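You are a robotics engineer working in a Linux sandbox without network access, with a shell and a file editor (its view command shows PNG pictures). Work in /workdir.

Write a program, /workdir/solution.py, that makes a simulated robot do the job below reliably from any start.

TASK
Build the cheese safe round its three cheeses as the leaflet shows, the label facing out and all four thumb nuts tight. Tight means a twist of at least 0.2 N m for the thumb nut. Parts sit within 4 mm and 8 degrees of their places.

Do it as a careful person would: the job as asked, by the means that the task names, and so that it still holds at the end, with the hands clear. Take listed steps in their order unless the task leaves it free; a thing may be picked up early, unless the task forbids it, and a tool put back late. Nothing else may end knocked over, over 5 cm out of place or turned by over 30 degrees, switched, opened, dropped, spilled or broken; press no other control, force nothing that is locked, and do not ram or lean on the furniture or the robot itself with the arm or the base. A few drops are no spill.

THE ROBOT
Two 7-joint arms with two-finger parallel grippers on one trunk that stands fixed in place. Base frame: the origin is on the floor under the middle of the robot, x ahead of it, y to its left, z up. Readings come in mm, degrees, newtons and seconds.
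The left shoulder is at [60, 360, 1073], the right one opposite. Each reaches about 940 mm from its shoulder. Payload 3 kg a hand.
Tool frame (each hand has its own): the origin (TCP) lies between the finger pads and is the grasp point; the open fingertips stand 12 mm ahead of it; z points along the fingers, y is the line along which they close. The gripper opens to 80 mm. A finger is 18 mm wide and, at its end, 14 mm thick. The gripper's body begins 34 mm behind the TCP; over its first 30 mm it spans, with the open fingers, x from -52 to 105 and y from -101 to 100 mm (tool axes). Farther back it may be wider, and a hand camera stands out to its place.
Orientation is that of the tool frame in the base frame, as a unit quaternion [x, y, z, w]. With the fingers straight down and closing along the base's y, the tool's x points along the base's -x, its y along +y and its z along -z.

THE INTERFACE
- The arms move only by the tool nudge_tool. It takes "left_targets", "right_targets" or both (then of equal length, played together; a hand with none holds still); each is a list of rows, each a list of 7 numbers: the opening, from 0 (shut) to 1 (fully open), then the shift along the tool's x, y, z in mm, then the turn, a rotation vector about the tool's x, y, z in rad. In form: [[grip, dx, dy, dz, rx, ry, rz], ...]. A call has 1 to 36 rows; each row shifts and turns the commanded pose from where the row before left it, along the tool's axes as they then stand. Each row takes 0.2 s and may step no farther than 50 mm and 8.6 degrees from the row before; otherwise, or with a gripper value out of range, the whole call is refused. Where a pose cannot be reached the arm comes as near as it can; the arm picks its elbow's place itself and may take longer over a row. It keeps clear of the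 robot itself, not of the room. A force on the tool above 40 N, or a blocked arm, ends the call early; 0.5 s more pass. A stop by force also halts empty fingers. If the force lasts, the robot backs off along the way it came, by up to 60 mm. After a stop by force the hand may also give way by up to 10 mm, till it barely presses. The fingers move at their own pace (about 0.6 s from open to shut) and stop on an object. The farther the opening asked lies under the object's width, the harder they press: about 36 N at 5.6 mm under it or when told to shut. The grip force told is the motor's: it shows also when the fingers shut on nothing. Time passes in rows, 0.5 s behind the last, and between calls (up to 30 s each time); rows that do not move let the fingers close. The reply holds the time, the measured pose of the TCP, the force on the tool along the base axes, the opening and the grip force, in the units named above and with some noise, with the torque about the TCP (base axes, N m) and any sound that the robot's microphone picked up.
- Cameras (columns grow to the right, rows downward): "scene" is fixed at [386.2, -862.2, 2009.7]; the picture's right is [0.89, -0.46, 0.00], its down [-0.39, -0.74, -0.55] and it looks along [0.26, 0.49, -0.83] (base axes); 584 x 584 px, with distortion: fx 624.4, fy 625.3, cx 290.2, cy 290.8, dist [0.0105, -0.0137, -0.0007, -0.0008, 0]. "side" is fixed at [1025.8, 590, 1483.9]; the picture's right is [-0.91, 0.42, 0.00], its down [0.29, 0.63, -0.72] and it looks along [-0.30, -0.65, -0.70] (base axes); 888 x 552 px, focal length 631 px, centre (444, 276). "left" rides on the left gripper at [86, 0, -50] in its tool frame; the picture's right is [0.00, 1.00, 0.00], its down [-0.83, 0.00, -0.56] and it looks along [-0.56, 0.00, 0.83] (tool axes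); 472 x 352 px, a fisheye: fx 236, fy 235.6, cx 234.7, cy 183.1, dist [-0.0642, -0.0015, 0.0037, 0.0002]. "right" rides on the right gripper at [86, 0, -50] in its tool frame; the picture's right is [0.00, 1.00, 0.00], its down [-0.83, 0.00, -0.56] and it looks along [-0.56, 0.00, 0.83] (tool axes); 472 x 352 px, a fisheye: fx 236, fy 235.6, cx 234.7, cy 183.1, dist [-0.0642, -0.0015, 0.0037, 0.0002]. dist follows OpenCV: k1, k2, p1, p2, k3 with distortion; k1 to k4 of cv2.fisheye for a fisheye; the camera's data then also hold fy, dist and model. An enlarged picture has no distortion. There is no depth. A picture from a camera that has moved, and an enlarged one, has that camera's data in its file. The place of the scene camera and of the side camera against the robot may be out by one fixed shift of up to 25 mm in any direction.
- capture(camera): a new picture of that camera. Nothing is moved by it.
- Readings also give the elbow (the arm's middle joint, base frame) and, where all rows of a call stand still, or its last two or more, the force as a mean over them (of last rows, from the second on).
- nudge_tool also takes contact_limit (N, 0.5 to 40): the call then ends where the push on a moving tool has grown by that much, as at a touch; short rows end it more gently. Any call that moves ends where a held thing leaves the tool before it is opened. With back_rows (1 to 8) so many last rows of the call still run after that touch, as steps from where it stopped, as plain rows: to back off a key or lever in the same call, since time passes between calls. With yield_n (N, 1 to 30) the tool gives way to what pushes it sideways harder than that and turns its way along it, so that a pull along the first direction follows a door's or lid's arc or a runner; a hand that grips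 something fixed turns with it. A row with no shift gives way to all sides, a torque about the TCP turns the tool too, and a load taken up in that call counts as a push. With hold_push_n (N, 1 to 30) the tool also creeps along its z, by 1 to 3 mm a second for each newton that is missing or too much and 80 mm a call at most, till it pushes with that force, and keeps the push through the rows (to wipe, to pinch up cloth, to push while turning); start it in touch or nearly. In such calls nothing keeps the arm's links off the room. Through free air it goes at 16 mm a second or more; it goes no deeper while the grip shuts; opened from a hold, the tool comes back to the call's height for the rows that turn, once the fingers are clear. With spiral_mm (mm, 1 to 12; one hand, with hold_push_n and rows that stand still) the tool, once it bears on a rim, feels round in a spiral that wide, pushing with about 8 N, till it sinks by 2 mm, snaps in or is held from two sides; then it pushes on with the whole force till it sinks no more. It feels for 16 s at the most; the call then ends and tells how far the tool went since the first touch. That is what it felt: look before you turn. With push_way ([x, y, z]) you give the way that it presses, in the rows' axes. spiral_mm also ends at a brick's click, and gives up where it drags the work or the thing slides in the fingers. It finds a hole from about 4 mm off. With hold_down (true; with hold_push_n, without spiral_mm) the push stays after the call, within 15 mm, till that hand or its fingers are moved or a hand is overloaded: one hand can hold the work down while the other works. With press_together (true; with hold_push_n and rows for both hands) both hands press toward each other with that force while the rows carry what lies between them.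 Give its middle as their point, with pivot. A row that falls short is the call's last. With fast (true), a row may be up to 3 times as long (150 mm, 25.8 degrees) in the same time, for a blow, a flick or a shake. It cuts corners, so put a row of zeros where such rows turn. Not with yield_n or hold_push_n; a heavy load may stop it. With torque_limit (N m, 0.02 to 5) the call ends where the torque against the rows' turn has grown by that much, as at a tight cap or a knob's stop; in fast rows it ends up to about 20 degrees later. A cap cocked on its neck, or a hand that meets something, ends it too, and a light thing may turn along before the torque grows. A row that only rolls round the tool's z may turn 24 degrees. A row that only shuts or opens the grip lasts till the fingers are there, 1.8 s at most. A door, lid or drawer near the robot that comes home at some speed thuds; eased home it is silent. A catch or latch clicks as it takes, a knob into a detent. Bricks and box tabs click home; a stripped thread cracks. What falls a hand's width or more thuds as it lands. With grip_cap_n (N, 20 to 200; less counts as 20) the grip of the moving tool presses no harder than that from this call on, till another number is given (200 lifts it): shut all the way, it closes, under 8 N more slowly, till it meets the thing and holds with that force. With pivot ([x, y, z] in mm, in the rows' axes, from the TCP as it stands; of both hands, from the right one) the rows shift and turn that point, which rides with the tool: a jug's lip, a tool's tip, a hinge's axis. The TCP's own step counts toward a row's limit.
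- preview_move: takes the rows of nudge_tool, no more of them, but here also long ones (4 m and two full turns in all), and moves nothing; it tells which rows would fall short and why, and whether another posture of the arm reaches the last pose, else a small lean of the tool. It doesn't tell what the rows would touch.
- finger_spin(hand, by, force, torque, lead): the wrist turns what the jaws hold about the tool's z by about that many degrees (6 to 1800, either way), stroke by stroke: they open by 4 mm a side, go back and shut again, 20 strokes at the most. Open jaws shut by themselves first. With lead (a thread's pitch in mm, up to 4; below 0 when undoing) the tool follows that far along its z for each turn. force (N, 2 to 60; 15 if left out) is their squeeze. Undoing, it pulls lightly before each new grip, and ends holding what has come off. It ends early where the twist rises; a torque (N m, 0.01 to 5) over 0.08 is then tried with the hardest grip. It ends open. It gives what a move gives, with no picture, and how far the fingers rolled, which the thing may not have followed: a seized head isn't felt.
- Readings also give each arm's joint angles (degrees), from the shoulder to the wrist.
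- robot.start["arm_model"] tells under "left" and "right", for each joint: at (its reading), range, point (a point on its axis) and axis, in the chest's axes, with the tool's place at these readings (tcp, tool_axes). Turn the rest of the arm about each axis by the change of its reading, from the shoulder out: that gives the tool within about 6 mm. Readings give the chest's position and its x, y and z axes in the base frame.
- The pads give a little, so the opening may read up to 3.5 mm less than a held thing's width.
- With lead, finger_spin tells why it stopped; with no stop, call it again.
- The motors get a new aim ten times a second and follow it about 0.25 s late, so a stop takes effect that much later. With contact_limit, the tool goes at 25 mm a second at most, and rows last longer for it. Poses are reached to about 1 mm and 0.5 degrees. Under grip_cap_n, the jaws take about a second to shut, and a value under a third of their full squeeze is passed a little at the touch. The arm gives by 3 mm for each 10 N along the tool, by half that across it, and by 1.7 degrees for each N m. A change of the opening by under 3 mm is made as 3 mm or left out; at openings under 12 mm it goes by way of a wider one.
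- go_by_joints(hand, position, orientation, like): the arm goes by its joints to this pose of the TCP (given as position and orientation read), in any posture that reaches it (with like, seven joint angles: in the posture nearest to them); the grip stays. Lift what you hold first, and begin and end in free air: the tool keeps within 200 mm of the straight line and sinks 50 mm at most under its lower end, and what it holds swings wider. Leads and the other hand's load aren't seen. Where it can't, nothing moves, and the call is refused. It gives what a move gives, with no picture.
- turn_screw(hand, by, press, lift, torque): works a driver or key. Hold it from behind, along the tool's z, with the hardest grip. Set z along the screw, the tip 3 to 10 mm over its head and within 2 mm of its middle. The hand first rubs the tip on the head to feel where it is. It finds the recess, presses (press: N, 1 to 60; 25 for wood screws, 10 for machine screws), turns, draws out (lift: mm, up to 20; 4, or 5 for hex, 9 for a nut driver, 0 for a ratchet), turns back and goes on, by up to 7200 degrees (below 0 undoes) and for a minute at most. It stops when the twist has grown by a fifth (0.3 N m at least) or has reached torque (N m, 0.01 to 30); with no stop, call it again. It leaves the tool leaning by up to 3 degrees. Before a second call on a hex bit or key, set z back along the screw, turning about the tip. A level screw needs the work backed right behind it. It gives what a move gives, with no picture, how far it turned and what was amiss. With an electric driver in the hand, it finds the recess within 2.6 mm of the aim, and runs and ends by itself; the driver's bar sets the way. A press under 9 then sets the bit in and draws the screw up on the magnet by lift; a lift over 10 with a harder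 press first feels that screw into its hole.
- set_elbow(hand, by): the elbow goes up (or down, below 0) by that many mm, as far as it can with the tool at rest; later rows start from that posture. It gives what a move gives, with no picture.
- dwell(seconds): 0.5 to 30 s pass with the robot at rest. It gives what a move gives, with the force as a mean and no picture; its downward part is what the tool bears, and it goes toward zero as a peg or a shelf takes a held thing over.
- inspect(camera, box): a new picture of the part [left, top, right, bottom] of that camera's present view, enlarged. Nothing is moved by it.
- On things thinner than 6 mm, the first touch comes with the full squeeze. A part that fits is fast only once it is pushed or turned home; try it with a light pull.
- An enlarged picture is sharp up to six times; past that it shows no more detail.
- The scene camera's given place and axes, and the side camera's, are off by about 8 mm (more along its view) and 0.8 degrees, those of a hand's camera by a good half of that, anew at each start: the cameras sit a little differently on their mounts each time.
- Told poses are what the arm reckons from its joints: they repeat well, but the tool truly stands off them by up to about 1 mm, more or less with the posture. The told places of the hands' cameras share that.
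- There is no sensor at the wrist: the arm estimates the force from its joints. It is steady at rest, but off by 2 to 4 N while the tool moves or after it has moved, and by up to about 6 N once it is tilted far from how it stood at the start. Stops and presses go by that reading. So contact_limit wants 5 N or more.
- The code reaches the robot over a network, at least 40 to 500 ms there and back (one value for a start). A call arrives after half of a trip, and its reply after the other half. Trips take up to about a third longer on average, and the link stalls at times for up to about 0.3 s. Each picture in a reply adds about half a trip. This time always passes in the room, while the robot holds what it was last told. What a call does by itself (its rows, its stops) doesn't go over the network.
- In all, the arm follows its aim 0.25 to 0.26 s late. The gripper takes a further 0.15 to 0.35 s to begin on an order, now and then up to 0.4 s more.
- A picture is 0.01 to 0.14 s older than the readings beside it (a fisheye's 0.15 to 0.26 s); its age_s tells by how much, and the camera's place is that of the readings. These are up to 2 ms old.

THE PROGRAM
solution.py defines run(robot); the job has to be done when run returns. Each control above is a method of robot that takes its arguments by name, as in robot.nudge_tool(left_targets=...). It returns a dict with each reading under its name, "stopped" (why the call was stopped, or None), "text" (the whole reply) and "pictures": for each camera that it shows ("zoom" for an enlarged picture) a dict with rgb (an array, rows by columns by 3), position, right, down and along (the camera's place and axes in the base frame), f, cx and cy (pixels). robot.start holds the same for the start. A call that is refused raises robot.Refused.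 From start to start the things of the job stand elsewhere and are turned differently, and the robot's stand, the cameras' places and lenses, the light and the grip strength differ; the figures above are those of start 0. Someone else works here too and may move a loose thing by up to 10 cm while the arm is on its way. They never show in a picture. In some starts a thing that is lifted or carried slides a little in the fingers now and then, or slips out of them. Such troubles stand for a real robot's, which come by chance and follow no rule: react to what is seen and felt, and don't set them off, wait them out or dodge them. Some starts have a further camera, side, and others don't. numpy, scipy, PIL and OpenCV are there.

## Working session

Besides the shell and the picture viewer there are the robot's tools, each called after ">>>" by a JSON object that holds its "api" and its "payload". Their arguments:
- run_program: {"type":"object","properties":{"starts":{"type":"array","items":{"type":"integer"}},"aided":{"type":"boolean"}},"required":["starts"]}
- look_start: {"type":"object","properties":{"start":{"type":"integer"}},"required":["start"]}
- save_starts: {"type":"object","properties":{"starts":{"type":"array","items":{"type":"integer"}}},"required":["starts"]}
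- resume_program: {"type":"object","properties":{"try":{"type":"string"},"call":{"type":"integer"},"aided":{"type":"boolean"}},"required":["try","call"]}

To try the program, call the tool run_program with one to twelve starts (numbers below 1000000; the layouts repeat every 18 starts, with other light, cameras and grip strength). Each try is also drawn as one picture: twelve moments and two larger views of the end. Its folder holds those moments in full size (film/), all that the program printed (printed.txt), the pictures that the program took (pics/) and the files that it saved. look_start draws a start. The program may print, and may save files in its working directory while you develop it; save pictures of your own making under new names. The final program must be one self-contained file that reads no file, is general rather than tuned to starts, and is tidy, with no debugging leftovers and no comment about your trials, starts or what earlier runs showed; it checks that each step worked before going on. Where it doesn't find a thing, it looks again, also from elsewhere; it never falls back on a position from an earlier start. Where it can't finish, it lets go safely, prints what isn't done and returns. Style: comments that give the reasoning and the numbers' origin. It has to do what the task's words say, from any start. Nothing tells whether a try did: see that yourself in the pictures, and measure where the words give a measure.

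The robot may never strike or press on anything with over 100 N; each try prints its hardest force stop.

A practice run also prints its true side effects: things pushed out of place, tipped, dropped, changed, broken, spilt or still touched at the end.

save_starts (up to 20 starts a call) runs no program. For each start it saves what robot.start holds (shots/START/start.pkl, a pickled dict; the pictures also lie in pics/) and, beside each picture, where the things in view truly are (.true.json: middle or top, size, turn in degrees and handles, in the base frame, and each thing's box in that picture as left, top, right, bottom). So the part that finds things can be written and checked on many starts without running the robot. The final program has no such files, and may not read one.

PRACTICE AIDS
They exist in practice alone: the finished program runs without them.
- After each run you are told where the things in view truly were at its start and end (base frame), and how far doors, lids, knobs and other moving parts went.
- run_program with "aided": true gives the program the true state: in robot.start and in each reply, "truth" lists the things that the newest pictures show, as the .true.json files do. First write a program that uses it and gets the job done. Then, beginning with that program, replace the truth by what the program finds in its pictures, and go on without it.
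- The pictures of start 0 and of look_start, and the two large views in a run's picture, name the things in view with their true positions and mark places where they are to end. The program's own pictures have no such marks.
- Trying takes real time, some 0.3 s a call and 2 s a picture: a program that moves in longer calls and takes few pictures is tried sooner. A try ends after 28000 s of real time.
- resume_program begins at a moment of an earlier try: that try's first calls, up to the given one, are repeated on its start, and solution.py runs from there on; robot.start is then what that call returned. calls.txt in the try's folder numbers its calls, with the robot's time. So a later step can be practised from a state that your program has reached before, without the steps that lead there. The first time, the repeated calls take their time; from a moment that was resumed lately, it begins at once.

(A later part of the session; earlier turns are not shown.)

```bash
cd /workdir; sed -n 1,470p dev/builder.py
```

```text
# ----------------------------------------------------------------------------
# Grips
# ----------------------------------------------------------------------------

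NUT_HOLD = 15.0     # the TCP's height over a nut's underside
# The same for the cheeses, with their widths there: low down, where the cone is nearly upright too.
CHEESE_HOLDS = {"goat cheese": (15, 44.8), "washed cheese": (16, 44), "ashed cheese": (17, 42)}


def roof_grips():
    """By the handle. Where the arm is too short for that the hand leans, and
    the pads stay a little wider until the roof is lifted and turns with them."""
    return [Grip(tool_pose(0, 0, 27, yaw, 0, lean), 16 + abs(lean) / 5, 19, hover=70, drawback=abs(lean),
                 settled=tool_pose(0, 0, 27, yaw))
            for lean in (0, 3, -3, 6, -6, 9, -9, 12, -12) for yaw in (0, 180)]


def rim_grips():
    """One finger in the base's recess, one outside its long edge. Off the middle,
    away from the camera's side, so that the camera clears the rod."""
    return [Grip(tool_pose(-side * along, 69.7 * edge, 28.3, 90 - 90 * side), 46.6, 5, hover=60)
            for along in (15, 22, 30) for side in (-1, 1) for edge in (-1, 1)]


def rack_grips():
    """By an end bar, 11 mm towards the camera, so that the rod passes between the hand's body and the camera."""
    return [Grip(tool_pose(82 * end, 11 * side, 25.5, 90 * side), 8, 15, hover=70)
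            for end in (-1, 1) for side in (-1, 1)]


def cheese_grips(kind):
    """A little towards the rack's middle, which keeps the hand's body off the rods, or farther, past the posts.
    A cheese is round, so the hand may come from any side; squarely across the slate is best."""
    height, width = CHEESE_HOLDS[kind]
    depth = SHAPES[kind].high[2] - height + 12
    return [Grip(turn("z", about) @ tool_pose(-inward * np.sign(CHEESES[kind]), 0, height, yaw), width, depth,
                 hover=depth + 25, drawback=abs(about) / 10 + 4 * inward, shut=width - 3.5)
            for inward in (3, 7) for about in range(-90, 90, 15) for yaw in (0, 180)]


def post_grips():
    """At the very top, so that the hand's body stays 4 mm over the rod when the post is home."""
    return [Grip(tool_pose(0, 0, POST_HEIGHT - 8, yaw), 26, 20) for yaw in (0, 90, 180, 270)]


def corner_grips(panel):
    """A top corner, with the hand tilted back in the panel's plane. That reaches
    farther, and leaves the top rail free for the other hand."""
    half = panel.shape.high[0]
    return [Grip(tool_pose(end * (half - inward), 0, PANEL_HEIGHT - 0.8 * inward, 90 - 90 * end, -tilt), 6,
                 1.3 * inward + 12, drawback=(12 - inward) + abs(tilt - 45) / 5, margin=12 if panel.has_fallen else 6.5)
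            for end in (-1, 1) for inward in (12, 9, 6) for tilt in (35, 45, 55, 65)]


def rail_grip(panel, end, inward=42):
    """The top rail, upright, so near one end that the camera looks down on that end's face."""
    return Grip(tool_pose(end * (panel.shape.high[0] - inward), 0, PANEL_HEIGHT - 8, 90 - 90 * end), 6, 20)


def nut_grips():
    """The fingertips end 3 mm over the nut's underside. It has no front, so its own x is taken along the tool's."""
    return [Grip(tool_pose(0, 0, NUT_HOLD, yaw), 25, 15, settled=tool_pose(0, 0, NUT_HOLD, 0))
            for yaw in range(0, 360, 15)]


class Makeshift(Grip):
    """Only good for standing a part up, or for bringing it nearer."""

    is_makeshift = True


def handy(arm, part, grips):
    """Those grips with which the hand comes from above, keeps its wrist bent and stays clear of the part itself."""
    return [grip for grip in grips for tool in [part.pose @ grip.pose]
            if tool[2, 2] < -0.3 and arm.reaches(tool) and arm.want_of_bend(tool) < 20
            and clearance(grip.pose, grip.opening, part.shape.skin) > 1]


def post_makeshifts(post):
    """For one that has toppled or stands too far off; the fingers stop 5 mm short. At about 40 degrees to its axis, 75
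    at most, the hand can both take it lying and stand it up. Held otherwise, it is only laid down in a better place.
    If that hasn't helped, its foot serves as its top, since the two ends are alike."""
    may_flip = post.home is not None and tilt_of(post.home) > 45
    ends = [(np.eye(4), 0)] + [(shift(z=POST_HEIGHT) @ turn("y", 180), 25 if may_flip else 50)] * post.has_fallen
    return [Makeshift(end @ pose, 26, 26, hover=50, settled=pose if may_flip else None, margin=margin,
                      drawback=abs(abs(tilt) - 40) / 2 + 40 * (abs(tilt) > 75) + (118 - height) / 3
                      + 4 * (6.5 - margin) + detour)
            for tilt, yaw, height, margin in product(range(-115, 125, 10), range(0, 360, 90), (118, 108, 65), (6.5, 3))
            for pose in [tool_pose(0, 0, height, yaw, tilt) @ shift(z=-5)] for end, detour in ends]


def round_makeshifts(part):
    """The same for a nut or a cheese. Best is a grip with which it comes upright between -15 and 45 degrees
    of tilt, as the hand then clears the table. A grip by its two faces can only move it to where there is room."""
    if part.kind == "nut":
        heights, width, short, squeeze = (6, 11), 25, 7, np.inf
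    else:
        heights, width, short, squeeze = CHEESE_HOLDS[part.kind][:1], CHEESE_HOLDS[part.kind][1], 3, 3.5
    level = np.degrees(np.arctan2(part.pose[2, 1], part.pose[2, 0]))
    holds = [(tool_pose(0, 0, height, level + yaw, tilt), width, max(abs(tilt - 15) - 30, 0) / 2 + (height - heights[0]) / 3)
             for tilt, yaw, height in product(range(-175, 185, 10), range(0, 360, 15), heights)]
    holds += [(frame(part.shape.middle) @ turn("z", level + about) @ turn("x", 90) @ tool_pose(0, 0, 0, yaw),
               part.shape.high[2], 40) for about in range(0, 360, 15) for yaw in (0, 180)]
    # Where there is little room, the fingers open less widely, and take it only with their tips.
    return [Makeshift(pose @ shift(z=-short - less), span, 0.7 * width + 8, hover=0.7 * width + 33, margin=6.5 - less,
                      shut=max(span - squeeze, 0), drawback=drawback + 30 * slope + 4 * less)
            for pose, span, drawback in holds for slope in [abs(part.pose[2, :3] @ pose[:3, 1])] if slope < 0.45
            for less in (0, 3)]


def panel_makeshifts(panel):
    """For one that leans on something: anywhere on the top rail or high on a stile, at any tilt in its plane."""
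    half = panel.shape.high[0]
    spots = [*product(np.linspace(12 - half, half - 12, 7), [PANEL_HEIGHT - 8]), *product((9 - half, half - 9), (104, 88))]
    return [Makeshift(tool_pose(x, 0, z, yaw, tilt), 6, 30, hover=50, drawback=abs(tilt) / 10 + (PANEL_HEIGHT - z) / 10)
            for (x, z), yaw, tilt in product(spots, (0, 180), range(-60, 61, 15))]


def makeshift_grips(part):
    grips = round_makeshifts(part) if part.shape.is_round else post_makeshifts(part) if part.kind == "post" else []
    return sorted(grips, key=lambda grip: grip.drawback)


def pressing_grips(part, shut):
    """The fingertips on a part that lies flat, best where it is lowest. Wide open, they press about its middle or along
    a rim; shut, anywhere on the rim. For each place and turn of the hand, a list of tilts, which reach farther."""
    if part.has_fallen:
        width, thickness, height = part.shape.high
        face = shift(z=height / 2) @ turn("x", -90 * np.sign(part.pose[2, 1])) @ shift(z=thickness)
        half, spots = np.array([width, height / 2]), [face @ turn("z", 90)]
    else:
        face, half, spots = shift(z=part.shape.top), part.shape.boxes[0, 1, :2], []
    for quarter in range(4):
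        along, out = half[quarter % 2], half[1 - quarter % 2]
        spare = along - 56      # beside the fingers
        spots += [face @ turn("z", 90 * quarter) @ shift(x, out - 10)
                  for x in ((0, spare, -spare) if spare > 20 else (0,) if spare > 0 else ())]
    if shut:
        spots = [face @ shift(*(half - 10) * way) for way in lattice((-1, -1), (1, 1), 0.5) if np.abs(way).max() == 1]
    spots = [raised(part.pose @ spot, 6) for spot in spots]
    lowest = min(spot[2, 3] for spot in spots)
    # A tilted fingertip touches with its lower edge, 9 mm off its middle.
    return [[Grip(inverse(part.pose) @ tool_pose(*spot[:3, 3], yaw_of(spot) + yaw, tilt) @ shift(5 * np.sign(tilt), 0, -12),
                  4 if shut else 80, 0, margin=0, drawback=abs(tilt) + spot[2, 3] - lowest + 40 * shut)
             for tilt in (0, 20, -20, 28, -28, 35, -35)]
            for spot in spots for yaw in (range(0, 360, 30) if shut else (90, 270))]


# ----------------------------------------------------------------------------
# The job
# ----------------------------------------------------------------------------

CHEESES = {"goat cheese": -52, "ashed cheese": 0, "washed cheese": 52}     # along the rack, as the leaflet shows
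# Each panel with the rods that it stands between. The front is the base's -y side.
WALLS = [("long panel", ((-95, 70), (95, 70))), ("short panel", ((95, -70), (95, 70))),
         ("short panel", ((-95, -70), (-95, 70))), ("labelled panel", ((-95, -70), (95, -70)))]
POST_YAWS = {(-95, -70): 0, (95, -70): 90, (95, 70): 180, (-95, 70): 270}     # both grooves face along the walls

# All fits have about 1 mm of play. Where a part lands on a rim, these steps to the side are tried in turn.
SIDESTEPS = [(0, 0), (0, 0), (0.7, 0.7), (-0.7, -0.7), (0.7, -0.7), (-0.7, 0.7), (1.3, 0), (-1.3, 0), (0, 1.3), (0, -1.3)]
GROOVE_STEPS = [0, 0, 1.2, -1.2, 0.5, -0.5, 2.3, -2.3]

# A panel goes in one corner at a time. Each stage names the corner that it tests (0 near, 1 far) and its
# poses: the near corner's distance from its groove's floor, its depth, and how much higher the far corner is.
# Backing the near end against its groove's floor gives the far corner all of the play.
ENTRY = [(0, [(2.5, 4, 10)]), (1, [(-0.2, 4, 7), (-0.3, 7, 1.5)]), (1, [(0.3, 15, 0.5)])]

# By way of these stances the left wrist stays bent on its way to a level grip, and back from it; from the arm model.
TO_LEVEL, FROM_LEVEL = (640, 250, 940, 180, 0, -90), (670, 70, 960, 180, 10, 20)

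PITCH = 1.0         # of the rods' M6 thread
STROKE = 280.0      # what the wrist can turn through, with 15 degrees to spare at each end
TIGHT = 0.2         # N m, as the task asks


def edge_goal(panel, props):
    """A panel that lies flat can't be pinched. Its goal is the table's front edge before the left arm, with the grip
    at a top corner 30 mm out in the air. If it lies on something, it first has to get 18 mm clear of that."""
    grip = min(corner_grips(panel), key=lambda grip: grip.drawback - (panel.pose @ grip.pose)[2, 1])
    fingers = (panel.pose @ grip.pose)[:3, 2]
    heading = np.degrees(np.arctan2(fingers[1], fingers[0])) - yaw_of(panel.pose)
    face = lattice((-panel.shape.high[0], 0, 0), (panel.shape.high[0], 0, PANEL_HEIGHT), 20)
    if not len(props) and abs(panel.pose[2, 1]) < np.cos(np.radians(6)):    # something unseen is under its higher half
        props = apply(panel.pose, face[apply(panel.pose, face)[:, 2] > panel.middle[2]])
    room = room_map(props, ROOM)

    def to_edge(carried, yaws):
        x, y, _ = np.moveaxis(carried(grip.pose[:3, 3]), -1, 0)
        misses = np.abs(x - TABLE_AREA[0][0] + 30) - 6, np.abs(y - 65) - 85, np.abs(wrap(yaws + heading - 17)) - 15
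        return 20 * np.clip(misses, 0, None).sum(0)

    def off_props(carried, yaws):
        return 100 * (18 - np.min([room(carried(point)) for point in face], 0)).clip(0) + to_edge(carried, yaws) / 50

    return off_props if len(props) else to_edge


def reach_goal(arm, grips, things=np.zeros((0, 3))):
    """Any place where the arm has 35 mm to spare at one of these grips, and the hand has room among the things."""
    def goal_cost(carried, yaws):
        places = np.array([carried(grip.pose[:3, 3]) for grip in grips])
        return (20 * (35 - arm.spare_reach(places)).clip(0) + 5 * (110 - room(places)).clip(0)).min(0)

    room = room_map(things, ROOM)
    return goal_cost


def cost_after(moves, part, goal_cost):
    end = moves[-1] @ part.pose
    return goal_cost(partial(apply, end), yaw_of(end))


class Builder(Bench):
    def __init__(self, robot):
        super().__init__(robot)
        self.surveys = 0
        self.shaken = False     # has something come down near the cheeses?
        self.label_side = -1    # the sign of y on the labelled panel's outer face

    def steps(self):
        steps = [("look round", self.survey), ("clear the roof out of the way", self.park_roof),
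                 ("bring the base within reach", self.fetch_base), ("rack", self.fit_rack),
                 ("slide the base to the work place", self.slide_to_work)]
        steps += [(kind, partial(self.set_cheese, kind)) for kind in CHEESES]
        steps += [(f"post {i + 1}", partial(self.set_post, rod)) for i, rod in enumerate(RODS)]
        steps += [(kind, partial(self.set_panel, kind, rods)) for kind, rods in WALLS]
        steps += [("roof", self.set_roof)]
        steps += [(f"nut {i + 1}", partial(self.set_nut, rod)) for i, rod in enumerate(RODS)]
        return steps

    def carry_out(self, step):
        """A step takes up from wherever its part is, so after a mishap it can simply be begun again."""
        for attempt in range(8):
            try:
                if attempt:
                    self.take_stock(doubt_base=attempt % 3 == 0)    # what goes wrong again and again may be its place
                self.take_posture(self.right)
                step()
                break
            except Mishap as mishap:
                print(f"Starting the step again: {mishap}.")
                for arm in self.arms:
                    arm.misses.append(arm.bound_for)
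        else:
            raise Failure("it went wrong eight times")
        # Once a wall stands, the hand can't get at the cheeses any more.
        if self.shaken and not any(part.kind in PANELS for part in self.built()):
            self.shaken = False
            self.carry_out(self.check_cheeses)

    # -- what is where

    def take_stock(self, doubt_base=False):
        """Get the hands off the work, and find what may have moved."""
        self.get_clear()
        if (doubt_base or self.has_knocked) and self.built():
            self.lost.insert(0, self.top_board())
        self.has_knocked = False
        self.shaken |= any(np.linalg.norm((part.middle - self.base.place)[:2]) < 250 for part in self.lost)
        self.find_lost()

    def find(self, kind, views, count=1, foot=0.0):
        """Add so many parts of this kind, standing `foot` mm over the table, to the known ones."""
        for pose, _ in candidates(views, SHAPES[kind], *TABLE_AREA, count + 8, shift(z=foot)):
            part = Part(kind, pose)
            if overlaps(part, self.parts):
                continue
            reach = 14 if kind in PANELS else 6     # a panel's top says little about where it ends
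            support = fit(best_views(part, views), {part: freedom(part)}, self.parts, reach)[part]
            if support > 0.4 and not overlaps(part, self.parts):
                self.parts.append(part)
                if len(self.all_of(kind)) == count:
                    return
        raise Mishap(f"a {kind} is not to be seen")

    def find_plain_panels(self, views):
        """The stand has four slots 52 mm apart. The labelled panel is in the one at one end, the other long one at the
        other. The short ones between them are half hidden; each is looked at again before it is taken."""
        first = self.all_of("labelled panel")[0]
        guesses = [Part("long panel", first.pose @ shift(y=3 * 52 * side)) for side in (-1, 1)]
        supports = [fit(best_views(guess, views), {guess: STANDING}, self.parts)[guess] for guess in guesses]
        if max(supports) < 0.4:
            raise Mishap("the long panel is not to be seen")
        last = guesses[np.argmax(supports)]
        self.parts += [last] + [Part("short panel", between(first.pose, last.pose, share)) for share in (1 / 3, 2 / 3)]

    def survey(self):
        """Each new attempt looks from other places."""
        self.parts, views, sightings = [], [], []
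        jog = np.array([-8, 30, 0, 10]) * (-1) ** self.surveys * ((self.surveys + 1) // 2)
        self.surveys += 1
        for arm in self.arms:
            arm.camera.mount = nominal_mount()
        for stances in LOOK_ROUND:
            views += self.look_from(np.array(stances) + jog)
            if not self.parts:
                for view in views:
                    learn_table_tone(view)
                for kind in ("base", "roof"):
                    found = candidates(views[1:], SHAPES[kind], *TABLE_AREA, 1)
                    if not found:
                        raise Mishap(f"the {kind} is not to be seen")
                    self.parts.append(Part(kind, nearest_turn(found[0][0], -90, 180)))
            for view in views[-2:]:
                for part in self.parts:
                    seen = apply(view.seen_pose(part), part.shape.points)
                    if view.shows(seen).mean() > 0.7 and np.linalg.norm(seen, axis=1).mean() < 520:
                        arm = getattr(self, view.camera.hand)
                        sightings.append(sighting(self.enlarged(arm, apply(part.pose, part.shape.points), 15), part))
        cameras = [trace.view.camera for trace in calibrate(filter(None, sightings))]
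        if min(cameras.count(arm.camera) for arm in self.arms) < 2:
            raise Mishap("too little was seen to tell how the cameras sit")
        for kind, count, foot in [("rack", 1, 0), ("slate", 1, 0), *[(cheese, 1, SLATE_TOP) for cheese in CHEESES],
                                  ("post", 4, 0), ("nut", 4, 0), ("labelled panel", 1, STAND_FLOOR)]:
            self.find(kind, views, count, foot)
        self.find_plain_panels(views)
        for cheese in self.all_of(*CHEESES):
            cheese.pose = nearest_turn(placed(*cheese.place, yaw_of(self.all_of("slate")[0].pose)), -90, 180)
        self.parts += [Part("stand", panel.pose @ shift(z=-STAND_FLOOR)) for panel in self.all_of(*PANELS)]

    # -- step 1: the base, where the right arm reaches all four rods

    def park_roof(self):
        """The base has to pass where the roof lies. The roof waits at the table's
        right end, crosswise, with its middle 60 mm inside the edge."""
        arm = self.right
        roof = self.fetch("roof", roof_grips())
        self.lift(arm, 15)
        cloud = self.cloud()
        spots = [placed(x, TABLE_AREA[0][1] + 60, TABLE, yaw) for x in range(680, 780, 30) for yaw in (0, 180)]
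        self.put_down(arm, max(spots, key=lambda spot: clearance(self.tool_for(arm, spot), 16, cloud, roof)
                               - abs(arm.twist(self.tool_for(arm, spot))) / 5))

    def slide_base(self, handle, grips, goal_cost):
        """By its own rim or by its rack, with a grip that brings it far. Returns whether the arm had one."""
        arm, base = self.right, self.base

        def plan(grip):
            planner = slide_planner(base, self.cloud([base, *self.built()]), 0, np.arange(-45, 46, 5), goal_cost)
            return planner(arm, Grip(inverse(base.pose) @ handle.pose @ grip.pose, grip.width, grip.depth))

        for grip in grips:
            moves = self.best_grip(arm, handle, [grip]) and plan(grip)
            grip.drawback = cost_after(moves, base, goal_cost) / 20 if moves else np.inf
        grip = self.take(arm, handle, grips)
        if not grip:
            return False
        self.leave(arm)
        self.follow(handle)
        moves, hold = plan(grip) or [np.eye(4)], inverse(arm.aim) @ base.pose
        try:
            self.move({arm: [move @ arm.aim for move in moves[::-2][::-1]]}, step=30, settle=1)
        finally:
            base.pose = arm.pose @ hold
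            base.pose = placed(*base.place[:2], TABLE, yaw_of(base.pose))
            self.follow(base)
        self.let_go(arm)
        return True

    def rack_seat(self, grip, spare):
        """The rack's seat, turned either way, at which the arm can keep this grip; None if there is none."""
        seats = placed(0, 0, FLOOR, 0), placed(0, 0, FLOOR, 180)
        return next((seat for seat in seats if self.right.reaches(self.base.pose @ seat @ grip.pose, spare)), None)

    def fetch_base(self):
        arm, base = self.right, self.base
        for _ in range(6):
            if any(self.rack_seat(grip, 20) is not None for grip in rack_grips()):
                return
            if self.slide_base(base, rim_grips(), reach_goal(arm, rack_grips())):
                self.check_base(arm)
            else:
                self.drag(base, reach_goal(arm, rim_grips()))
        raise Failure("the base doesn't come along")

    # -- setting parts in

    def loose(self, kind):
        return [part for part in self.all_of(kind) if part.seat is None]

    def top_board(self):
        """The base; once that is hidden under the roof, the roof, which tells as well where it is."""
        return next((part for part in self.built() if part.kind == "roof"), self.base)

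    def check_base(self, arm):
        """See where the base is now. Its many parallel edges give even a wrong fit a support of 0.5."""
        self.base.pose = placed(*self.base.place[:2], TABLE, yaw_of(self.base.pose))
        self.follow(self.base)
        board = self.top_board()
        if not self.look(arm, board, least=0.6):
            self.lost.append(board)
            raise Mishap("the base isn't where it was")
        self.follow(board)

    def surroundings(self, part):
        """Points of what is in a flat part's way, and of what it lies on. A nut that can be moved isn't in the way."""
        (level, half), top = part.footprint(), apply(part.pose, part.shape.hull)[:, 2].max()
        obstacles, props = [np.zeros((0, 3))], [np.zeros((0, 3))]
        for other in self.in_room():
            points = apply(other.pose, other.shape.skin)
            outside = (np.abs(apply(inverse(level), points)[:, :2]) - half).max(1)
            is_low = points[:, 2] < top + 3
            bears = is_low & (other is not part) & (outside[is_low] < -3).any()
            props.append(points[bears])
            if other not in self.loose("nut") or not self.way_to_take([other], nut_grips()):
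                obstacles.append(points[(outside > 8) & ~bears])
        return np.vstack(obstacles), np.vstack(props)

    def plan_drag(self, part, goal_cost):
        """The arm, grip and moves that bring a flat part nearest to its goal.
        Shut fingers find room where open ones don't, but can't turn the part."""
        overhang, widest = (75, 180) if part.kind in PANELS else (0, 30)
        obstacles, best, least = self.surroundings(part)[0], None, np.inf
        for shut, turns in (False, np.arange(-widest, widest + 1, 10)), (True, np.zeros(1)):
            plan = slide_planner(part, obstacles, overhang, turns, goal_cost)
            for grips, arm in product(pressing_grips(part, shut), self.arms):
                grip = self.best_grip(arm, part, handy(arm, part, grips))
                moves = grip and plan(arm, grip)
                if moves and len(moves) > 1:
                    cost = (cost_after(moves, part, goal_cost) + 10 * (len(moves) + grip.drawback)
                            + 300 * arm.misses_at(raised(part.pose @ grip.pose, 30)))
                    if cost < least:
                        best, least = (arm, grip, moves), cost
        if best is None:
            raise Failure(f"the {part.kind} can be neither taken nor slid where it is")
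        return best

    def clear_way(self, part, goal_cost):
        """Plan a drag, and move the nuts out of its way. Returns the plan."""
        body = lattice(part.shape.low, part.shape.high, 12)
        for _ in range(7):
            plan = self.plan_drag(part, goal_cost)
            swept = np.vstack([apply(move @ part.pose, body) for move in plan[2]])
            room = room_map(swept, ROOM)
            choice = self.way_to_take([nut for nut in self.loose("nut") if room(nut.place) < 30], nut_grips())
            if not choice:
                return plan
            arm = choice[0]
            self.take_posture(arm)
            if self.take(*choice):
                self.lift(arm, 15)
                self.put_down(arm, self.free_spot(arm, swept))
        raise Mishap("a nut lies in the way")

    def drag(self, part, goal_cost):
        """The pads grip wood better than the table does, so a flat part follows fingertips that press on it."""
        arm, grip, moves = self.clear_way(part, goal_cost)
        tool = part.pose @ grip.pose
        self.take_posture(arm)
        self.travel(arm, arm.within_reach(raised(tool, 30)), grip.opening)
        self.lost.append(part)
        if not self.feel(arm, raised(tool, 3), step=4.0):
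            self.feel(arm, raised(tool, -14), step=1.0)
        hold = inverse(arm.pose) @ part.pose
        self.play({arm: arm.rows([move @ arm.aim for move in moves], 15, 5)},
                  hold_push_n=15 if part is self.base else 12, push_way=(-arm.aim[2, :3]).tolist())
        part.pose = arm.pose @ hold
        self.play({arm: arm.rows([arm.within_reach(raised(arm.aim, 40))], 20)})
        self.take_stock()

    def way_to_take(self, parts, grips):
        """An arm, one of the parts and its grips, or None. What lies on the base
        or has toppled comes first, as it may be in the way."""
        def makeshifts(parts):
            for part in parts:
                yield min(((arm, part, handy(arm, part, makeshift_grips(part))) for arm in self.arms),
                          key=lambda choice: self.rate_grips(*choice)[0])
```

```bash
cd /workdir; sed -n 471,1002p dev/builder.py
```

```text
        parts = list(filter(self.on_base, parts)) or parts
        parts = sorted(parts, key=lambda part: np.linalg.norm(part.place - self.base.place))
        standing = [part for part in parts if not part.has_fallen]
        choices = chain(makeshifts(part for part in parts if part.has_fallen),
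                        product((self.right, self.left), standing, [grips]), makeshifts(standing))
        return next((choice for choice in choices if self.best_grip(*choice)), None)

    def halfway_spot(self, arm):
        """Where to put the held part down on its way. A post that has to lie must be easy to stand up from there."""
        def suits(pose):
            if part.kind != "post" or tilt_of(pose) < 45:
                return True
            lying = Part(part.kind, pose, shape=part.shape)
            return any(self.best_grip(each, lying, handy(each, lying, grips)) for each in self.arms)

        part = arm.held
        grips = [grip for grip in post_makeshifts(part) if grip.drawback < 8] if part.kind == "post" else []
        return self.free_spot(arm, suits=suits)

    def fetch(self, kind, grips):
        """Get a part of this kind into the right hand, and clear of what bore it. The left hand
        passes on, over the table, what lies too far; what has toppled is stood up first."""
        for _ in range(8):
            for arm in self.arms:
                if arm.held and (arm is self.left or arm.held.kind != kind or arm.grip.is_makeshift):
                    self.put_down(arm, self.halfway_spot(arm))
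            if self.right.held:
                return self.right.held
            choice = self.way_to_take(self.loose(kind), grips)
            if choice:
                arm, part, _ = choice
                self.take_posture(arm)
                if self.take(*choice):
                    if self.on_base(part):
                        self.withdraw(arm)
                    self.lift(arm, 24 if kind == "post" else 15)    # over the nuts, and the slate
            elif flat := [part for part in self.loose(kind) if kind in ("roof", "rack") or part.shape is TOPPLED["post"]]:
                self.drag(flat[0], reach_goal(self.right, grips, self.cloud(flat)))
            else:
                raise Failure(f"no {kind} can be taken where it is")
        raise Failure(f"no {kind} came to hand")

    def bring_over(self, seat, height, see_hold=True, see_base=True):
        """Hold the part `height` mm over its seat, by pictures of how it sits in the fingers and of the base."""
        arm = self.right
        for _ in range(3):
            before = self.tool_for(arm, self.base.pose @ seat, height)
            self.travel(arm, before)
            if see_hold:
                self.check_hold(arm)
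            if see_base:
                self.check_base(arm)
            distance, angle = gap(before, self.tool_for(arm, self.base.pose @ seat, height))
            if distance < 3 and angle < 2:
                return

    def lower(self, goal):
        """Slide the held part down its guides. A stop may be no more than a rub, so it gets three tries."""
        arm = self.right
        for _ in range(3):
            if self.feel(arm, goal) < 2.5:
                return
            self.lift(arm, 3)
        raise Mishap(f"the {arm.held.kind} sticks on its way down")

    def ease_in(self, target, above, below, may_swing):
        """Lower the held part from `above` to `below` mm over the target. Where it lands on a rim
        instead, the hand feels that or the part swings in the fingers: try again a little to the side.
        Returns the target as it was met."""
        arm = self.right
        for sidestep in SIDESTEPS:
            aim = target @ shift(*sidestep)
            self.move({arm: [self.tool_for(arm, aim, above)]}, settle=1)
            touched, hold = self.feel(arm, self.tool_for(arm, aim, below), 6.0, 1.5) > 4, arm.held.pose
            swung = may_swing and not touched and self.check_hold(arm, SWUNG) > 1.5
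            arm.held.pose = hold
            if not touched and not swung:
                return aim
            self.lift(arm, above - below + 8 if may_swing else 3)
            if may_swing:
                self.check_hold(arm)
        raise Mishap(f"the {arm.held.kind} doesn't go in")

    def see_seated(self, part, seat, viewpoint):
        """See that the part has stayed in its seat; from a second side, if in doubt. Where its height
        is open too, a picture is good to about 3 mm along the line of sight; a rim would lift it by 6."""
        arm = self.right
        for pose in (viewpoint, raised(viewpoint, 110) @ turn("z", 50 * np.sign(arm.twist(viewpoint)))):
            if gap(arm.aim, pose)[0] > 1:
                self.travel(arm, arm.within_reach(pose))
            part.pose = self.base.pose @ seat
            seen = self.look(arm, part, sigma=STANDING_ROUND if part.shape.is_round else SEATED)
            distance, angle = gap(part.pose, self.base.pose @ seat)
            if seen and distance < (3.5 if part.shape.is_round else 5) and angle < 5:
                return
            part.pose = raised(part.pose, max((self.base.pose @ seat)[2, 3] - part.place[2], 0))
            if part.kind != "roof":     # which hides the base
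                self.check_base(arm)
        raise Mishap(f"the {part.kind} doesn't sit right")

    def release(self, seat):
        arm, part = self.right, self.right.held
        self.let_go(arm)
        self.see_seated(part, seat, arm.aim)
        part.seat = seat

    # -- step 2: the rack

    def fit_rack(self):
        arm, rack = self.right, self.all_of("rack")[0]
        if arm.held and self.rack_seat(arm.grip, 8) is None:
            self.put_down(arm, rack.home)       # the base has been moved
        if not arm.held:
            self.fetch_base()
            rack.pose = nearest_turn(rack.pose, yaw_of(self.base.pose), 180)
        grips = [grip for grip in rack_grips() if self.rack_seat(grip, 15) is not None]
        for grip in grips:
            grip.drawback = abs(yaw_of(self.rack_seat(grip, 15))) / 10     # it is turned round only if need be
        self.fetch("rack", grips)
        seat = self.rack_seat(arm.grip, 8)
        self.bring_over(seat, ROD_TOP)
        self.move({arm: [self.tool_for(arm, self.base.pose @ seat, 19)]}, step=25, settle=1)
        self.check_hold(arm)
        self.check_base(arm)
        self.ease_in(self.base.pose @ seat, 9, -1, may_swing=True)
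        self.release(seat)

    def slide_to_work(self):
        arm, rack = self.right, self.all_of("rack")[0]

        def spare_reach(carried):
            return np.min([arm.spare_reach(carried((*rod, ROD_TOP + POST_HEIGHT))) for rod in RODS], 0)

        def goal_cost(carried, yaws):
            spare = spare_reach(carried)
            return 4 * np.abs(wrap(yaws + 90)) + 3 * (80 - spare).clip(0) + 40 * (25 - spare).clip(0)

        if not self.slide_base(rack, rack_grips(), goal_cost):
            self.drag(self.base, reach_goal(arm, rack_grips()))
            raise Mishap("the rack's bar was out of reach")
        self.lift(arm, 100)
        self.check_base(arm)
        if spare_reach(partial(apply, self.base.pose)) < 15:
            raise Mishap("the base hasn't come along")

    # -- step 3: the cheeses

    def set_cheese(self, kind):
        """Each keeps the turn that it had on the slate, as far as the rods leave the hand room for that."""
        arm = self.right
        self.fetch(kind, cheese_grips(kind))
        cloud = self.cloud()

        def cost(seat):
            tool = self.tool_for(arm, self.base.pose @ seat)
            cramped = clearance(tool, arm.grip.opening, cloud) < 1.5 or not arm.reaches(tool)
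            return abs(yaw_of(seat)) + 1000 * cramped

        seat = min((placed(CHEESES[kind], 0, FLOOR + SLAT_TOP, yaw) for yaw in range(-180, 180, 15)), key=cost)
        self.bring_over(seat, 20)
        self.move({arm: [self.tool_for(arm, self.base.pose @ seat, 5)]})
        self.feel(arm, self.tool_for(arm, self.base.pose @ seat, -0.5), 6.0, 1.5)
        self.release(seat)

    def check_cheeses(self):
        """Look at those that have been set; one that has been pushed loses its seat and is set again."""
        arm = self.right
        for cheese in self.all_of(*CHEESES):
            if cheese.seat is not None:
                seat, cheese.seat = cheese.seat, None
                self.see_seated(cheese, seat, self.lookout(arm, self.base.pose @ tool_pose(seat[0, 3], 0, 110, 0)))
                cheese.seat = seat
            elif cheese.home is not None:
                self.set_cheese(cheese.kind)

    # -- step 4: the posts

    def set_post(self, rod):
        arm, seat, mouth = self.right, placed(*rod, FLOOR, POST_YAWS[rod]), ROD_TOP - FLOOR
        self.fetch("post", [grip for grip in post_grips() if abs(arm.twist(self.base.pose @ seat @ grip.pose)) < 135])
        self.travel(arm, self.against_table(arm, self.tool_for(arm, self.base.pose @ seat, mouth + 28)))
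        self.check_hold(arm)
        self.bring_over(seat, mouth + 14, see_hold=False)
        target = self.ease_in(self.base.pose @ seat, mouth + 3, mouth - 6, may_swing=False)
        self.lower(self.tool_for(arm, target, 12))
        self.stir_in(self.base.pose @ seat)
        self.release(seat)

    def stir_in(self, target):
        """The socket has less play than the rod, so the post often lands on its rim, 6 mm high. Lightly
        pressed, and swung round its top by a degree, its foot goes round the rod until it drops in."""
        arm = self.right
        for press in (0.6, 1.0, 0.3, 1.4, 0.6, 1.0):
            if self.feel(arm, self.tool_for(arm, target, -1.5), 6.0, 1.5) < 4:
                return
            pressed = self.tool_for(arm, target, self.pose_of(arm.held)[2, 3] - target[2, 3] - press)
            swings = [turn("z", way) @ turn("y", 1.0) @ turn("z", -way) for way in range(0, 540, 45)]
            self.move({arm: [pressed @ swing for swing in swings] + [pressed]})
        raise Mishap("the post doesn't go into its socket")

    # -- steps 5 and 6: the panels

    def hand_over_pose(self, yaw):
        """The left hand's, with the panel turned like this and low over the barest place that both arms reach."""
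        left, panel, cloud = self.left, self.left.held, self.cloud()
        room = room_map(cloud, ROOM)
        tools = [self.tool_for(left, placed(*spot, TABLE + 10, yaw)) for spot in lattice((680, -160), (780, -40), 20)]
        tools.sort(key=lambda tool: -room(apply(tool @ panel.pose, panel.shape.skin)).min())
        for height, tool in product(range(0, 200, 5), tools):
            tool = raised(tool, height)
            if (left.reaches(tool, 25) and not left.misses_at(raised(tool, 20)) and clearance(tool, left.grip.opening, cloud, panel) > 8
                    and clearance(tool @ shift(z=-left.grip.hover), left.grip.opening, cloud) > 12):
                return tool
        raise Failure("there is no room to hand the panel over")

    def hand_over(self, panel):
        """The left hand holds the panel out, far end to the right, just over the table;
        the right one looks at its face and at its end, and takes it by the top rail."""
        left, right = self.left, self.right
        end = -np.sign(left.grip.pose[0, 3])
        grip = rail_grip(panel, end)
        pose = self.hand_over_pose(-90 * end)
        if left.aim[2, 1] > 0.7:
            self.travel(left, tool_pose(*FROM_LEVEL))
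        self.travel(left, raised(pose, 20))
        if self.feel(left, pose, step=4.0):     # it has sagged
            self.lift(left, 6)
        self.leave(left)
        try:
            above = panel.pose @ grip.pose @ shift(z=-grip.hover)
            views = []
            for pose in (above @ shift(65, 25, -30) @ turn("z", 65), above):
                self.travel(right, pose, grip.opening, make_room=False)
                views.append(self.enlarged(right, apply(panel.pose, panel.shape.skin), 10))
            if fit(views, {panel: HELD_OUT}, self.in_room(), 16, FROM_AFAR)[panel] < 0.4:
                raise Mishap(f"the {panel.kind} can't be made out in the left hand")
            if panel.kind == "labelled panel":
                self.label_side = label_side(views[0], panel)
            hand = apply(left.pose, hand_skin(6))       # a short panel leaves little room between the hands
            grips = [rail_grip(panel, end, inward) for inward in (42, 34, 26)]
            grip = max(grips, key=lambda grip: min(clearance(panel.pose @ grip.pose, grip.opening, hand), 5))
            self.reach_round(right, panel, grip)
            self.close_on(right, panel, grip)
        except Mishap:
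            panel.pose, panel.hand, left.held = inverse(left.pose) @ panel.pose, left.name, panel
            raise
        self.let_go(left)

    def take_panel(self, panel):
        """Returns whether a hand has a grip on it. Only the left one comes in level, with its y up and as for edge_goal."""
        def is_handy(arm, grip):
            tool = panel.pose @ grip.pose
            return tool[2, 2] < -0.4 or (arm is self.left and tool[2, 1] > 0.7
                                         and 80 < yaw_of(tool) < 135 and -60 < tool[1, 3] < 190)

        on_base = self.on_base(panel)
        choices = [(self.right, [rail_grip(panel, -1), rail_grip(panel, 1)]), (self.left, corner_grips(panel))]
        for arm, grips in choices + [(arm, handy(arm, panel, panel_makeshifts(panel))) for arm, _ in choices]:
            grips = [grip for grip in grips if is_handy(arm, grip)]
            grip = self.best_grip(arm, panel, grips)
            if grip is None:
                continue
            if arm is self.right or grip.is_makeshift:
                self.take_posture(arm)
            elif (panel.pose @ grip.pose)[2, 1] > 0.7:
                self.travel(arm, arm.rest)
                self.take_posture(arm, slack=10)
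                self.travel(arm, self.lookout(arm, tool_pose(*TO_LEVEL)))
            else:
                self.take_posture(arm, ELBOW_RIGHT, slack=5)
            if self.take(arm, panel, grips):
                panel.shape = SHAPES[panel.kind]
                self.feel(arm, arm.within_reach(raised(arm.aim, 160 if on_base else 32)), limit=10.0)
                return True
        return False

    def regrip(self, panel):
        """Stand the panel on the table and slide the right hand to its proper grip.
        On its 6 mm foot it would topple, so the fingers stay close round it."""
        arm, grip = self.right, rail_grip(panel, np.sign(panel.pose[0, 0]))
        spot = self.free_spot(arm)
        self.touch_down(arm, spot)
        self.leave(arm)
        panel.pose = panel.home = spot
        self.set_opening(arm, 13.0)
        along = apply(inverse(spot), arm.aim[:3, 3])[0] - grip.pose[0, 3]
        for pose in spot @ shift(along) @ grip.pose, spot @ grip.pose:
            self.feel(arm, pose)
        if not self.look(arm, panel):
            self.lost.append(panel)
            raise Mishap(f"the {panel.kind} doesn't stand as it should")
        self.feel(arm, spot @ shift(apply(inverse(spot), panel.place)[0]) @ grip.pose)
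        self.close_on(arm, panel, grip)
        self.lift(arm, 32)

    def fetch_panel(self, kind):
        """Into the right hand: from the stand by way of the left one, or from wherever it has ended up."""
        panel = min(self.loose(kind), key=lambda part: (part.home is None, np.linalg.norm(part.place - self.left.shoulder)))
        for _ in range(10):
            if self.right.held is panel and self.right.grip.is_makeshift:
                self.regrip(panel)
            for arm in self.arms:
                if arm.held and (arm.held is not panel or arm.grip.is_makeshift):
                    self.put_down(arm, self.free_spot(arm))
            if self.left.held:
                self.hand_over(panel)
            if self.right.held:
                return panel
            if not self.take_panel(panel):
                if not panel.has_fallen:
                    break
                self.drag(panel, edge_goal(panel, self.surroundings(panel)[1]))
        raise Failure(f"the {kind} can't be taken where it is")

    def check_panel_hold(self):
        """Across the pads by its edges, between them by its end face. Returns that face as it looks now."""
        arm, panel = self.right, self.right.held
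        view, before = self.view_of_held(arm), panel.pose
        fit([view], {panel: ACROSS_PADS}, reach=4)
        panel.pose = EndFace(view, panel).measured_pose()
        if panel.pose is None or fit([view], {panel: ACROSS_PADS}, reach=0)[panel] < 0.45:
            panel.pose = before
            raise Mishap(f"the {panel.kind} doesn't sit in the fingers as it did")
        sink, swing = gap(panel.pose @ arm.grip.pose, np.eye(4))
        if sink > 6 or swing > 3.5:     # held like that, it swings farther at every rub
            raise Mishap(f"the {panel.kind} hangs askew in the fingers")
        return EndFace(view, panel)

    def wall(self, rods, seen=False):
        """A frame at the floor of the first rod's groove, level with the posts' tops, with x towards
        the other groove; on request from pictures, as each post has 1 mm of play on its rod."""
        arm = self.right
        tops = [Part("post top", self.base.pose @ placed(*rod, EAVES, POST_YAWS[rod])) for rod in rods]
        for top in tops if seen else ():
            expected, view = top.pose, self.enlarged(arm, apply(top.pose, top.shape.skin), 8)
            if not view or fit([view], {top: IN_SOCKET}, [self.base, arm.held], 4)[top] < 0.7 or gap(expected, top.pose)[0] > 5:
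                raise Mishap("a post's top can't be made out")
        near, far = (top.place + GROOVE * max(top.pose[:3, :2].T, key=lambda axis: axis @ (other.place - top.place))
                     for top, other in (tops, tops[::-1]))
        return placed(*near[:2], self.base.place[2] + EAVES, np.degrees(np.arctan2(*(far - near)[1::-1])))

    def tool_at_wall(self, wall, along, depth, rise=0.0, near=0.0, far=0.0):
        """Where the tool has to be for the held panel's lower corner on the camera's side to be `along` from
        its groove's floor and `depth` deep, the far corner `rise` higher, and the two `near` and `far` aside."""
        panel = self.right.held
        half, end = panel.shape.high[0], np.sign(panel.pose[0, 0])
        lie = turn("z", np.degrees((far - near) / (2 * half))) @ turn("y", -np.degrees(rise / (2 * half)))
        return wall @ shift(along, near, -depth) @ lie @ inverse(panel.pose @ placed(end * half, 0, 0, 90 + 90 * end))

    def enter_grooves(self, rods, aside):
        """Returns the wall's frame and the sidesteps with which both corners went in."""
        arm, misses = self.right, [0, 0]
        while max(misses) < len(GROOVE_STEPS):
            # Right over its slot the panel would hide one of the posts, and the other would hide its foot.
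            self.travel(arm, self.tool_at_wall(self.wall(rods), 1, -36, 0, aside, aside))
            face = self.check_panel_hold()
            self.check_base(arm)
            wall, sidesteps = self.wall(rods, seen=True), [GROOVE_STEPS[count] for count in misses]
            along, _, rise = ENTRY[0][1][0]
            self.move({arm: [self.tool_at_wall(wall, along, depth, rise, *sidesteps) for depth in (-36, -4)]}, settle=1)
            for corner, poses in ENTRY:
                # A corner that lands on a post swings the panel by 2 degrees or more; a rub, by a third of that.
                if any(self.feel(arm, self.tool_at_wall(wall, *pose, *sidesteps), 6.0, 1.5) > 1.5 for pose in poses) \
                        or EndFace(self.view_of_held(arm), arm.held).moved_since(face) > 0.5:
                    misses[corner] += 1
                    break
            else:
                return wall, sidesteps
            self.feel(arm, raised(arm.aim, 50), limit=12.0)
        raise Mishap(f"the {arm.held.kind} doesn't find its grooves")

    def set_panel(self, kind, rods):
        arm, panel = self.right, self.fetch_panel(kind)
        middle = apply(self.base.pose, (*np.mean(rods, 0), DECK))
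        outward = (middle - self.base.place) * (1, 1, 0)

        def drawback(rods):
            tool = self.tool_at_wall(self.wall(rods), 0, 0)
            label_inside = kind == "labelled panel" and self.label_side * (tool @ panel.pose)[:3, 1] @ outward < 0
            return abs(arm.twist(tool)) + 1000 * label_inside

        rods = min((rods, rods[::-1]), key=drawback)
        # The panel is measured beside its slot: outside, against the table, where the arm allows that.
        aside = 45 * np.sign(self.wall(rods)[:3, 1] @ outward)
        if not arm.is_at_ease(self.tool_at_wall(self.wall(rods), 1, -36, 0, aside, aside)):
            aside = -aside
        try:
            wall, sidesteps = self.enter_grooves(rods, aside)
            self.lower(self.tool_at_wall(wall, 0.8, EAVES - DECK - 9, 0, *sidesteps))
        except Mishap:
            arm.grip.is_makeshift = True    # it may not sit as it seems to
            raise
        self.feel(arm, self.tool_at_wall(wall, 0.8, EAVES - DECK + 1, 0, *sidesteps), 6.0, 1.5)
        yaw = yaw_of(inverse(self.base.pose) @ self.pose_of(panel))
        seat = placed(*np.mean(rods, 0), DECK, 90 * round(yaw / 90))
        self.let_go(arm)
        heading = np.degrees(np.arctan2(outward[1], outward[0]))
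        faces = [tool_pose(*middle[:2], TABLE + ROD_TOP + 40, heading + turned) for turned in (0, 30, -30, 50, -50)]
        self.see_seated(panel, seat, next(pose for pose in faces if abs(arm.twist(pose)) < 125))
        if kind == "labelled panel":
            self.label_side = label_side(self.enlarged(arm, apply(panel.pose, panel.shape.skin)), panel)
            if self.label_side * panel.pose[:3, 1] @ outward < 0:
                raise Mishap("the label faces inward")
        panel.seat = seat

    # -- step 7: the roof

    def set_roof(self):
        arm, seat, mouth = self.right, shift(z=EAVES), ROD_TOP - EAVES
        if arm.held or self.on_base(self.all_of("roof")[0]):
            self.put_down(arm, self.fetch("roof", roof_grips()).home)
        # The held roof hides everything, so the rods are looked at first, from where the hand will be.
        self.travel(arm, self.base.pose @ tool_pose(0, 0, ROD_TOP + 90, 0), 80)
        self.check_base(arm)
        self.fetch("roof", roof_grips())
        seat = min((seat, seat @ turn("z", 180)),
                   key=lambda seat: abs(arm.twist(self.tool_for(arm, self.base.pose @ seat))))
        self.bring_over(seat, mouth + 14, see_base=False)
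        target = self.ease_in(self.base.pose @ seat, mouth + 4, mouth - 8, may_swing=True)
        self.lower(self.tool_for(arm, target, 4))
        if self.feel(arm, self.tool_for(arm, target, -1.5), 6.0, 1.5) > 4:
            raise Mishap("the roof doesn't reach the posts")
        self.release(seat)

    # -- step 8: the nuts

    def is_on_rod(self, nut, rod):
        x, y, z = apply(inverse(self.base.pose), self.pose_of(nut)[:3, 3])
        return np.hypot(x - rod[0], y - rod[1]) < 8 and EAVES < z < ROD_TOP - 3

    def find_rod(self, rod):
        """Its tip, from two sides at right angles; the wrist ends wound back for the first stroke."""
        arm, tip = self.right, Part("rod end", self.base.pose @ shift(*rod, ROD_TOP))
        views = []
        for twist in (STROKE / 2 - 90, STROKE / 2):
            self.travel(arm, self.tool_for(arm, placed(*tip.place, arm.easy_yaw(tip.place) + twist), 22))
            views.append(self.enlarged(arm, apply(tip.pose, tip.shape.skin), 10))
        if fit(views, {tip: STANDING_ROUND}, reach=5)[tip] < 0.5:
            raise Mishap("the rod's tip can't be made out")
        return placed(*tip.place, arm.easy_yaw(tip.place) + STROKE / 2)

    def start_nut(self, rod):
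        """A nut slides 6 mm onto its rod before the thread takes. Set on the tip up to 2 mm off, it
        centres itself when it is turned under a light push."""
        arm = self.right
        for _ in range(3):
            nut = self.fetch("nut", nut_grips())
            place = apply(self.base.pose, (*rod, ROD_TOP))
            self.bring_over(placed(*rod, ROD_TOP, arm.easy_yaw(place) + STROKE / 2 - 90 - yaw_of(self.base.pose)), 22)
            if abs(nut.place[2] - NUT_HOLD) < 2:
                break
            # It has slid, and may hang askew: it is set on the roof, between the rod and the handle, and taken anew.
            spot = apply(self.base.pose, (0.55 * rod[0], 0.8 * rod[1], EAVES + ROOF))
            self.put_down(arm, placed(*spot, yaw_of(self.pose_of(nut))))
        else:
            raise Mishap("the nut keeps sliding in the fingers")
        tip = self.find_rod(rod)
        self.move({arm: [self.tool_for(arm, tip, 3)]}, settle=1)
        for way in (1, -1, 1):
            self.feel(arm, raised(arm.aim, tip[2, 3] - 7 - (arm.aim @ nut.pose)[2, 3]), 6.0, 1.2)
            if self.pose_of(nut)[2, 3] < tip[2, 3] - 3.5:
                return nut
            self.play({arm: arm.rows([raised(arm.aim, -1.5)], 1.0) + arm.roll(way * STROKE)})
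        raise Mishap("the nut doesn't go onto its rod")

    def stroke(self, nut, shut, degrees=STROKE, step=23.9):
        """Wind the wrist back with open fingers if need be, shut them, and turn the nut, following it down its
        thread. Once it is home the pads slip, at a twist that goes with their squeeze and can't harm the thread."""
        arm, rows = self.right, []
        if arm.twist(arm.aim) - degrees < -STROKE / 2 - 5:
            arm.opening = 33.0
            upright = tool_pose(*arm.aim[:2, 3], nut.place[2] + NUT_HOLD, yaw_of(arm.aim))
            rows = arm.still(1) + arm.rows([upright], 5.0) + arm.roll(arm.twist(arm.aim) - STROKE / 2)
        arm.opening = shut
        if self.play({arm: rows + arm.still(1)}, grip_cap_n=32) or not arm.pinches(arm.grip):
            raise Mishap("the nut isn't between the fingers")
        lead = min(PITCH * degrees / 360, nut.place[2] - self.base.place[2] - EAVES - ROOF)
        stopped = self.play({arm: arm.rows([raised(arm.aim, -lead)], 1.0) + arm.roll(degrees, step) + arm.still(2)})
        nut.pose = shift(*arm.pose[:2, 3], nut.place[2] - lead)
        if stopped:
            raise Mishap(stopped)

    def felt_twist(self, nut):
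        """The twist that the nut holds against a short turn, less the reading with open fingers. Friction in
        the wrist's joints hides a changing part of it, so the best of several tries counts."""
        arm, best = self.right, 0.0
        for _ in range(8):
            self.stroke(nut, 0.0, 6, 2)
            held = arm.moment[2]
            self.set_opening(arm, 33.0)
            best = max(best, held - arm.moment[2])
            if best >= TIGHT:
                break
        return best

    def set_nut(self, rod):
        arm = self.right
        nut = next((nut for nut in self.loose("nut") if self.is_on_rod(nut, rod)), None)
        if nut is None or not (arm.held or self.take(arm, nut, nut_grips())):
            nut = self.start_nut(rod)
        self.leave(arm)
        # Six turns, or eight strokes, bring it onto the roof. They are made with the lightest grip, the last with a firm one.
        twist = 0.0
        for light_strokes in (8, 2, 2):
            if twist < TIGHT:
                for _ in range(light_strokes):
                    self.stroke(nut, 22.0)
                self.stroke(nut, 0.0, step=12)
                twist = max(twist, self.felt_twist(nut))
        if twist < TIGHT / 2:   # a free nut reads a quarter at most
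            raise Mishap("the nut doesn't come tight")
        if twist < TIGHT:
            print(f"A nut has come to its stop, but only {twist:.2f} N m of its twist could be felt.")
        self.let_go(arm)
        self.check_base(arm)
        seat = shift(*rod, EAVES + ROOF)
        self.see_seated(nut, seat, arm.aim)
        nut.seat = seat


def run(robot):
    builder = Builder(robot)
    steps = builder.steps()
    for number, (name, step) in enumerate(steps):
        try:
            builder.carry_out(step)
        except Exception as error:      # whatever it was, nothing may stay in the hands
            print(f"Giving up at '{name}': {error}. Not done: {', '.join(name for name, _ in steps[number:])}.")
            break
    else:
        print("The cheese safe is built.")
    builder.stand_down()
```

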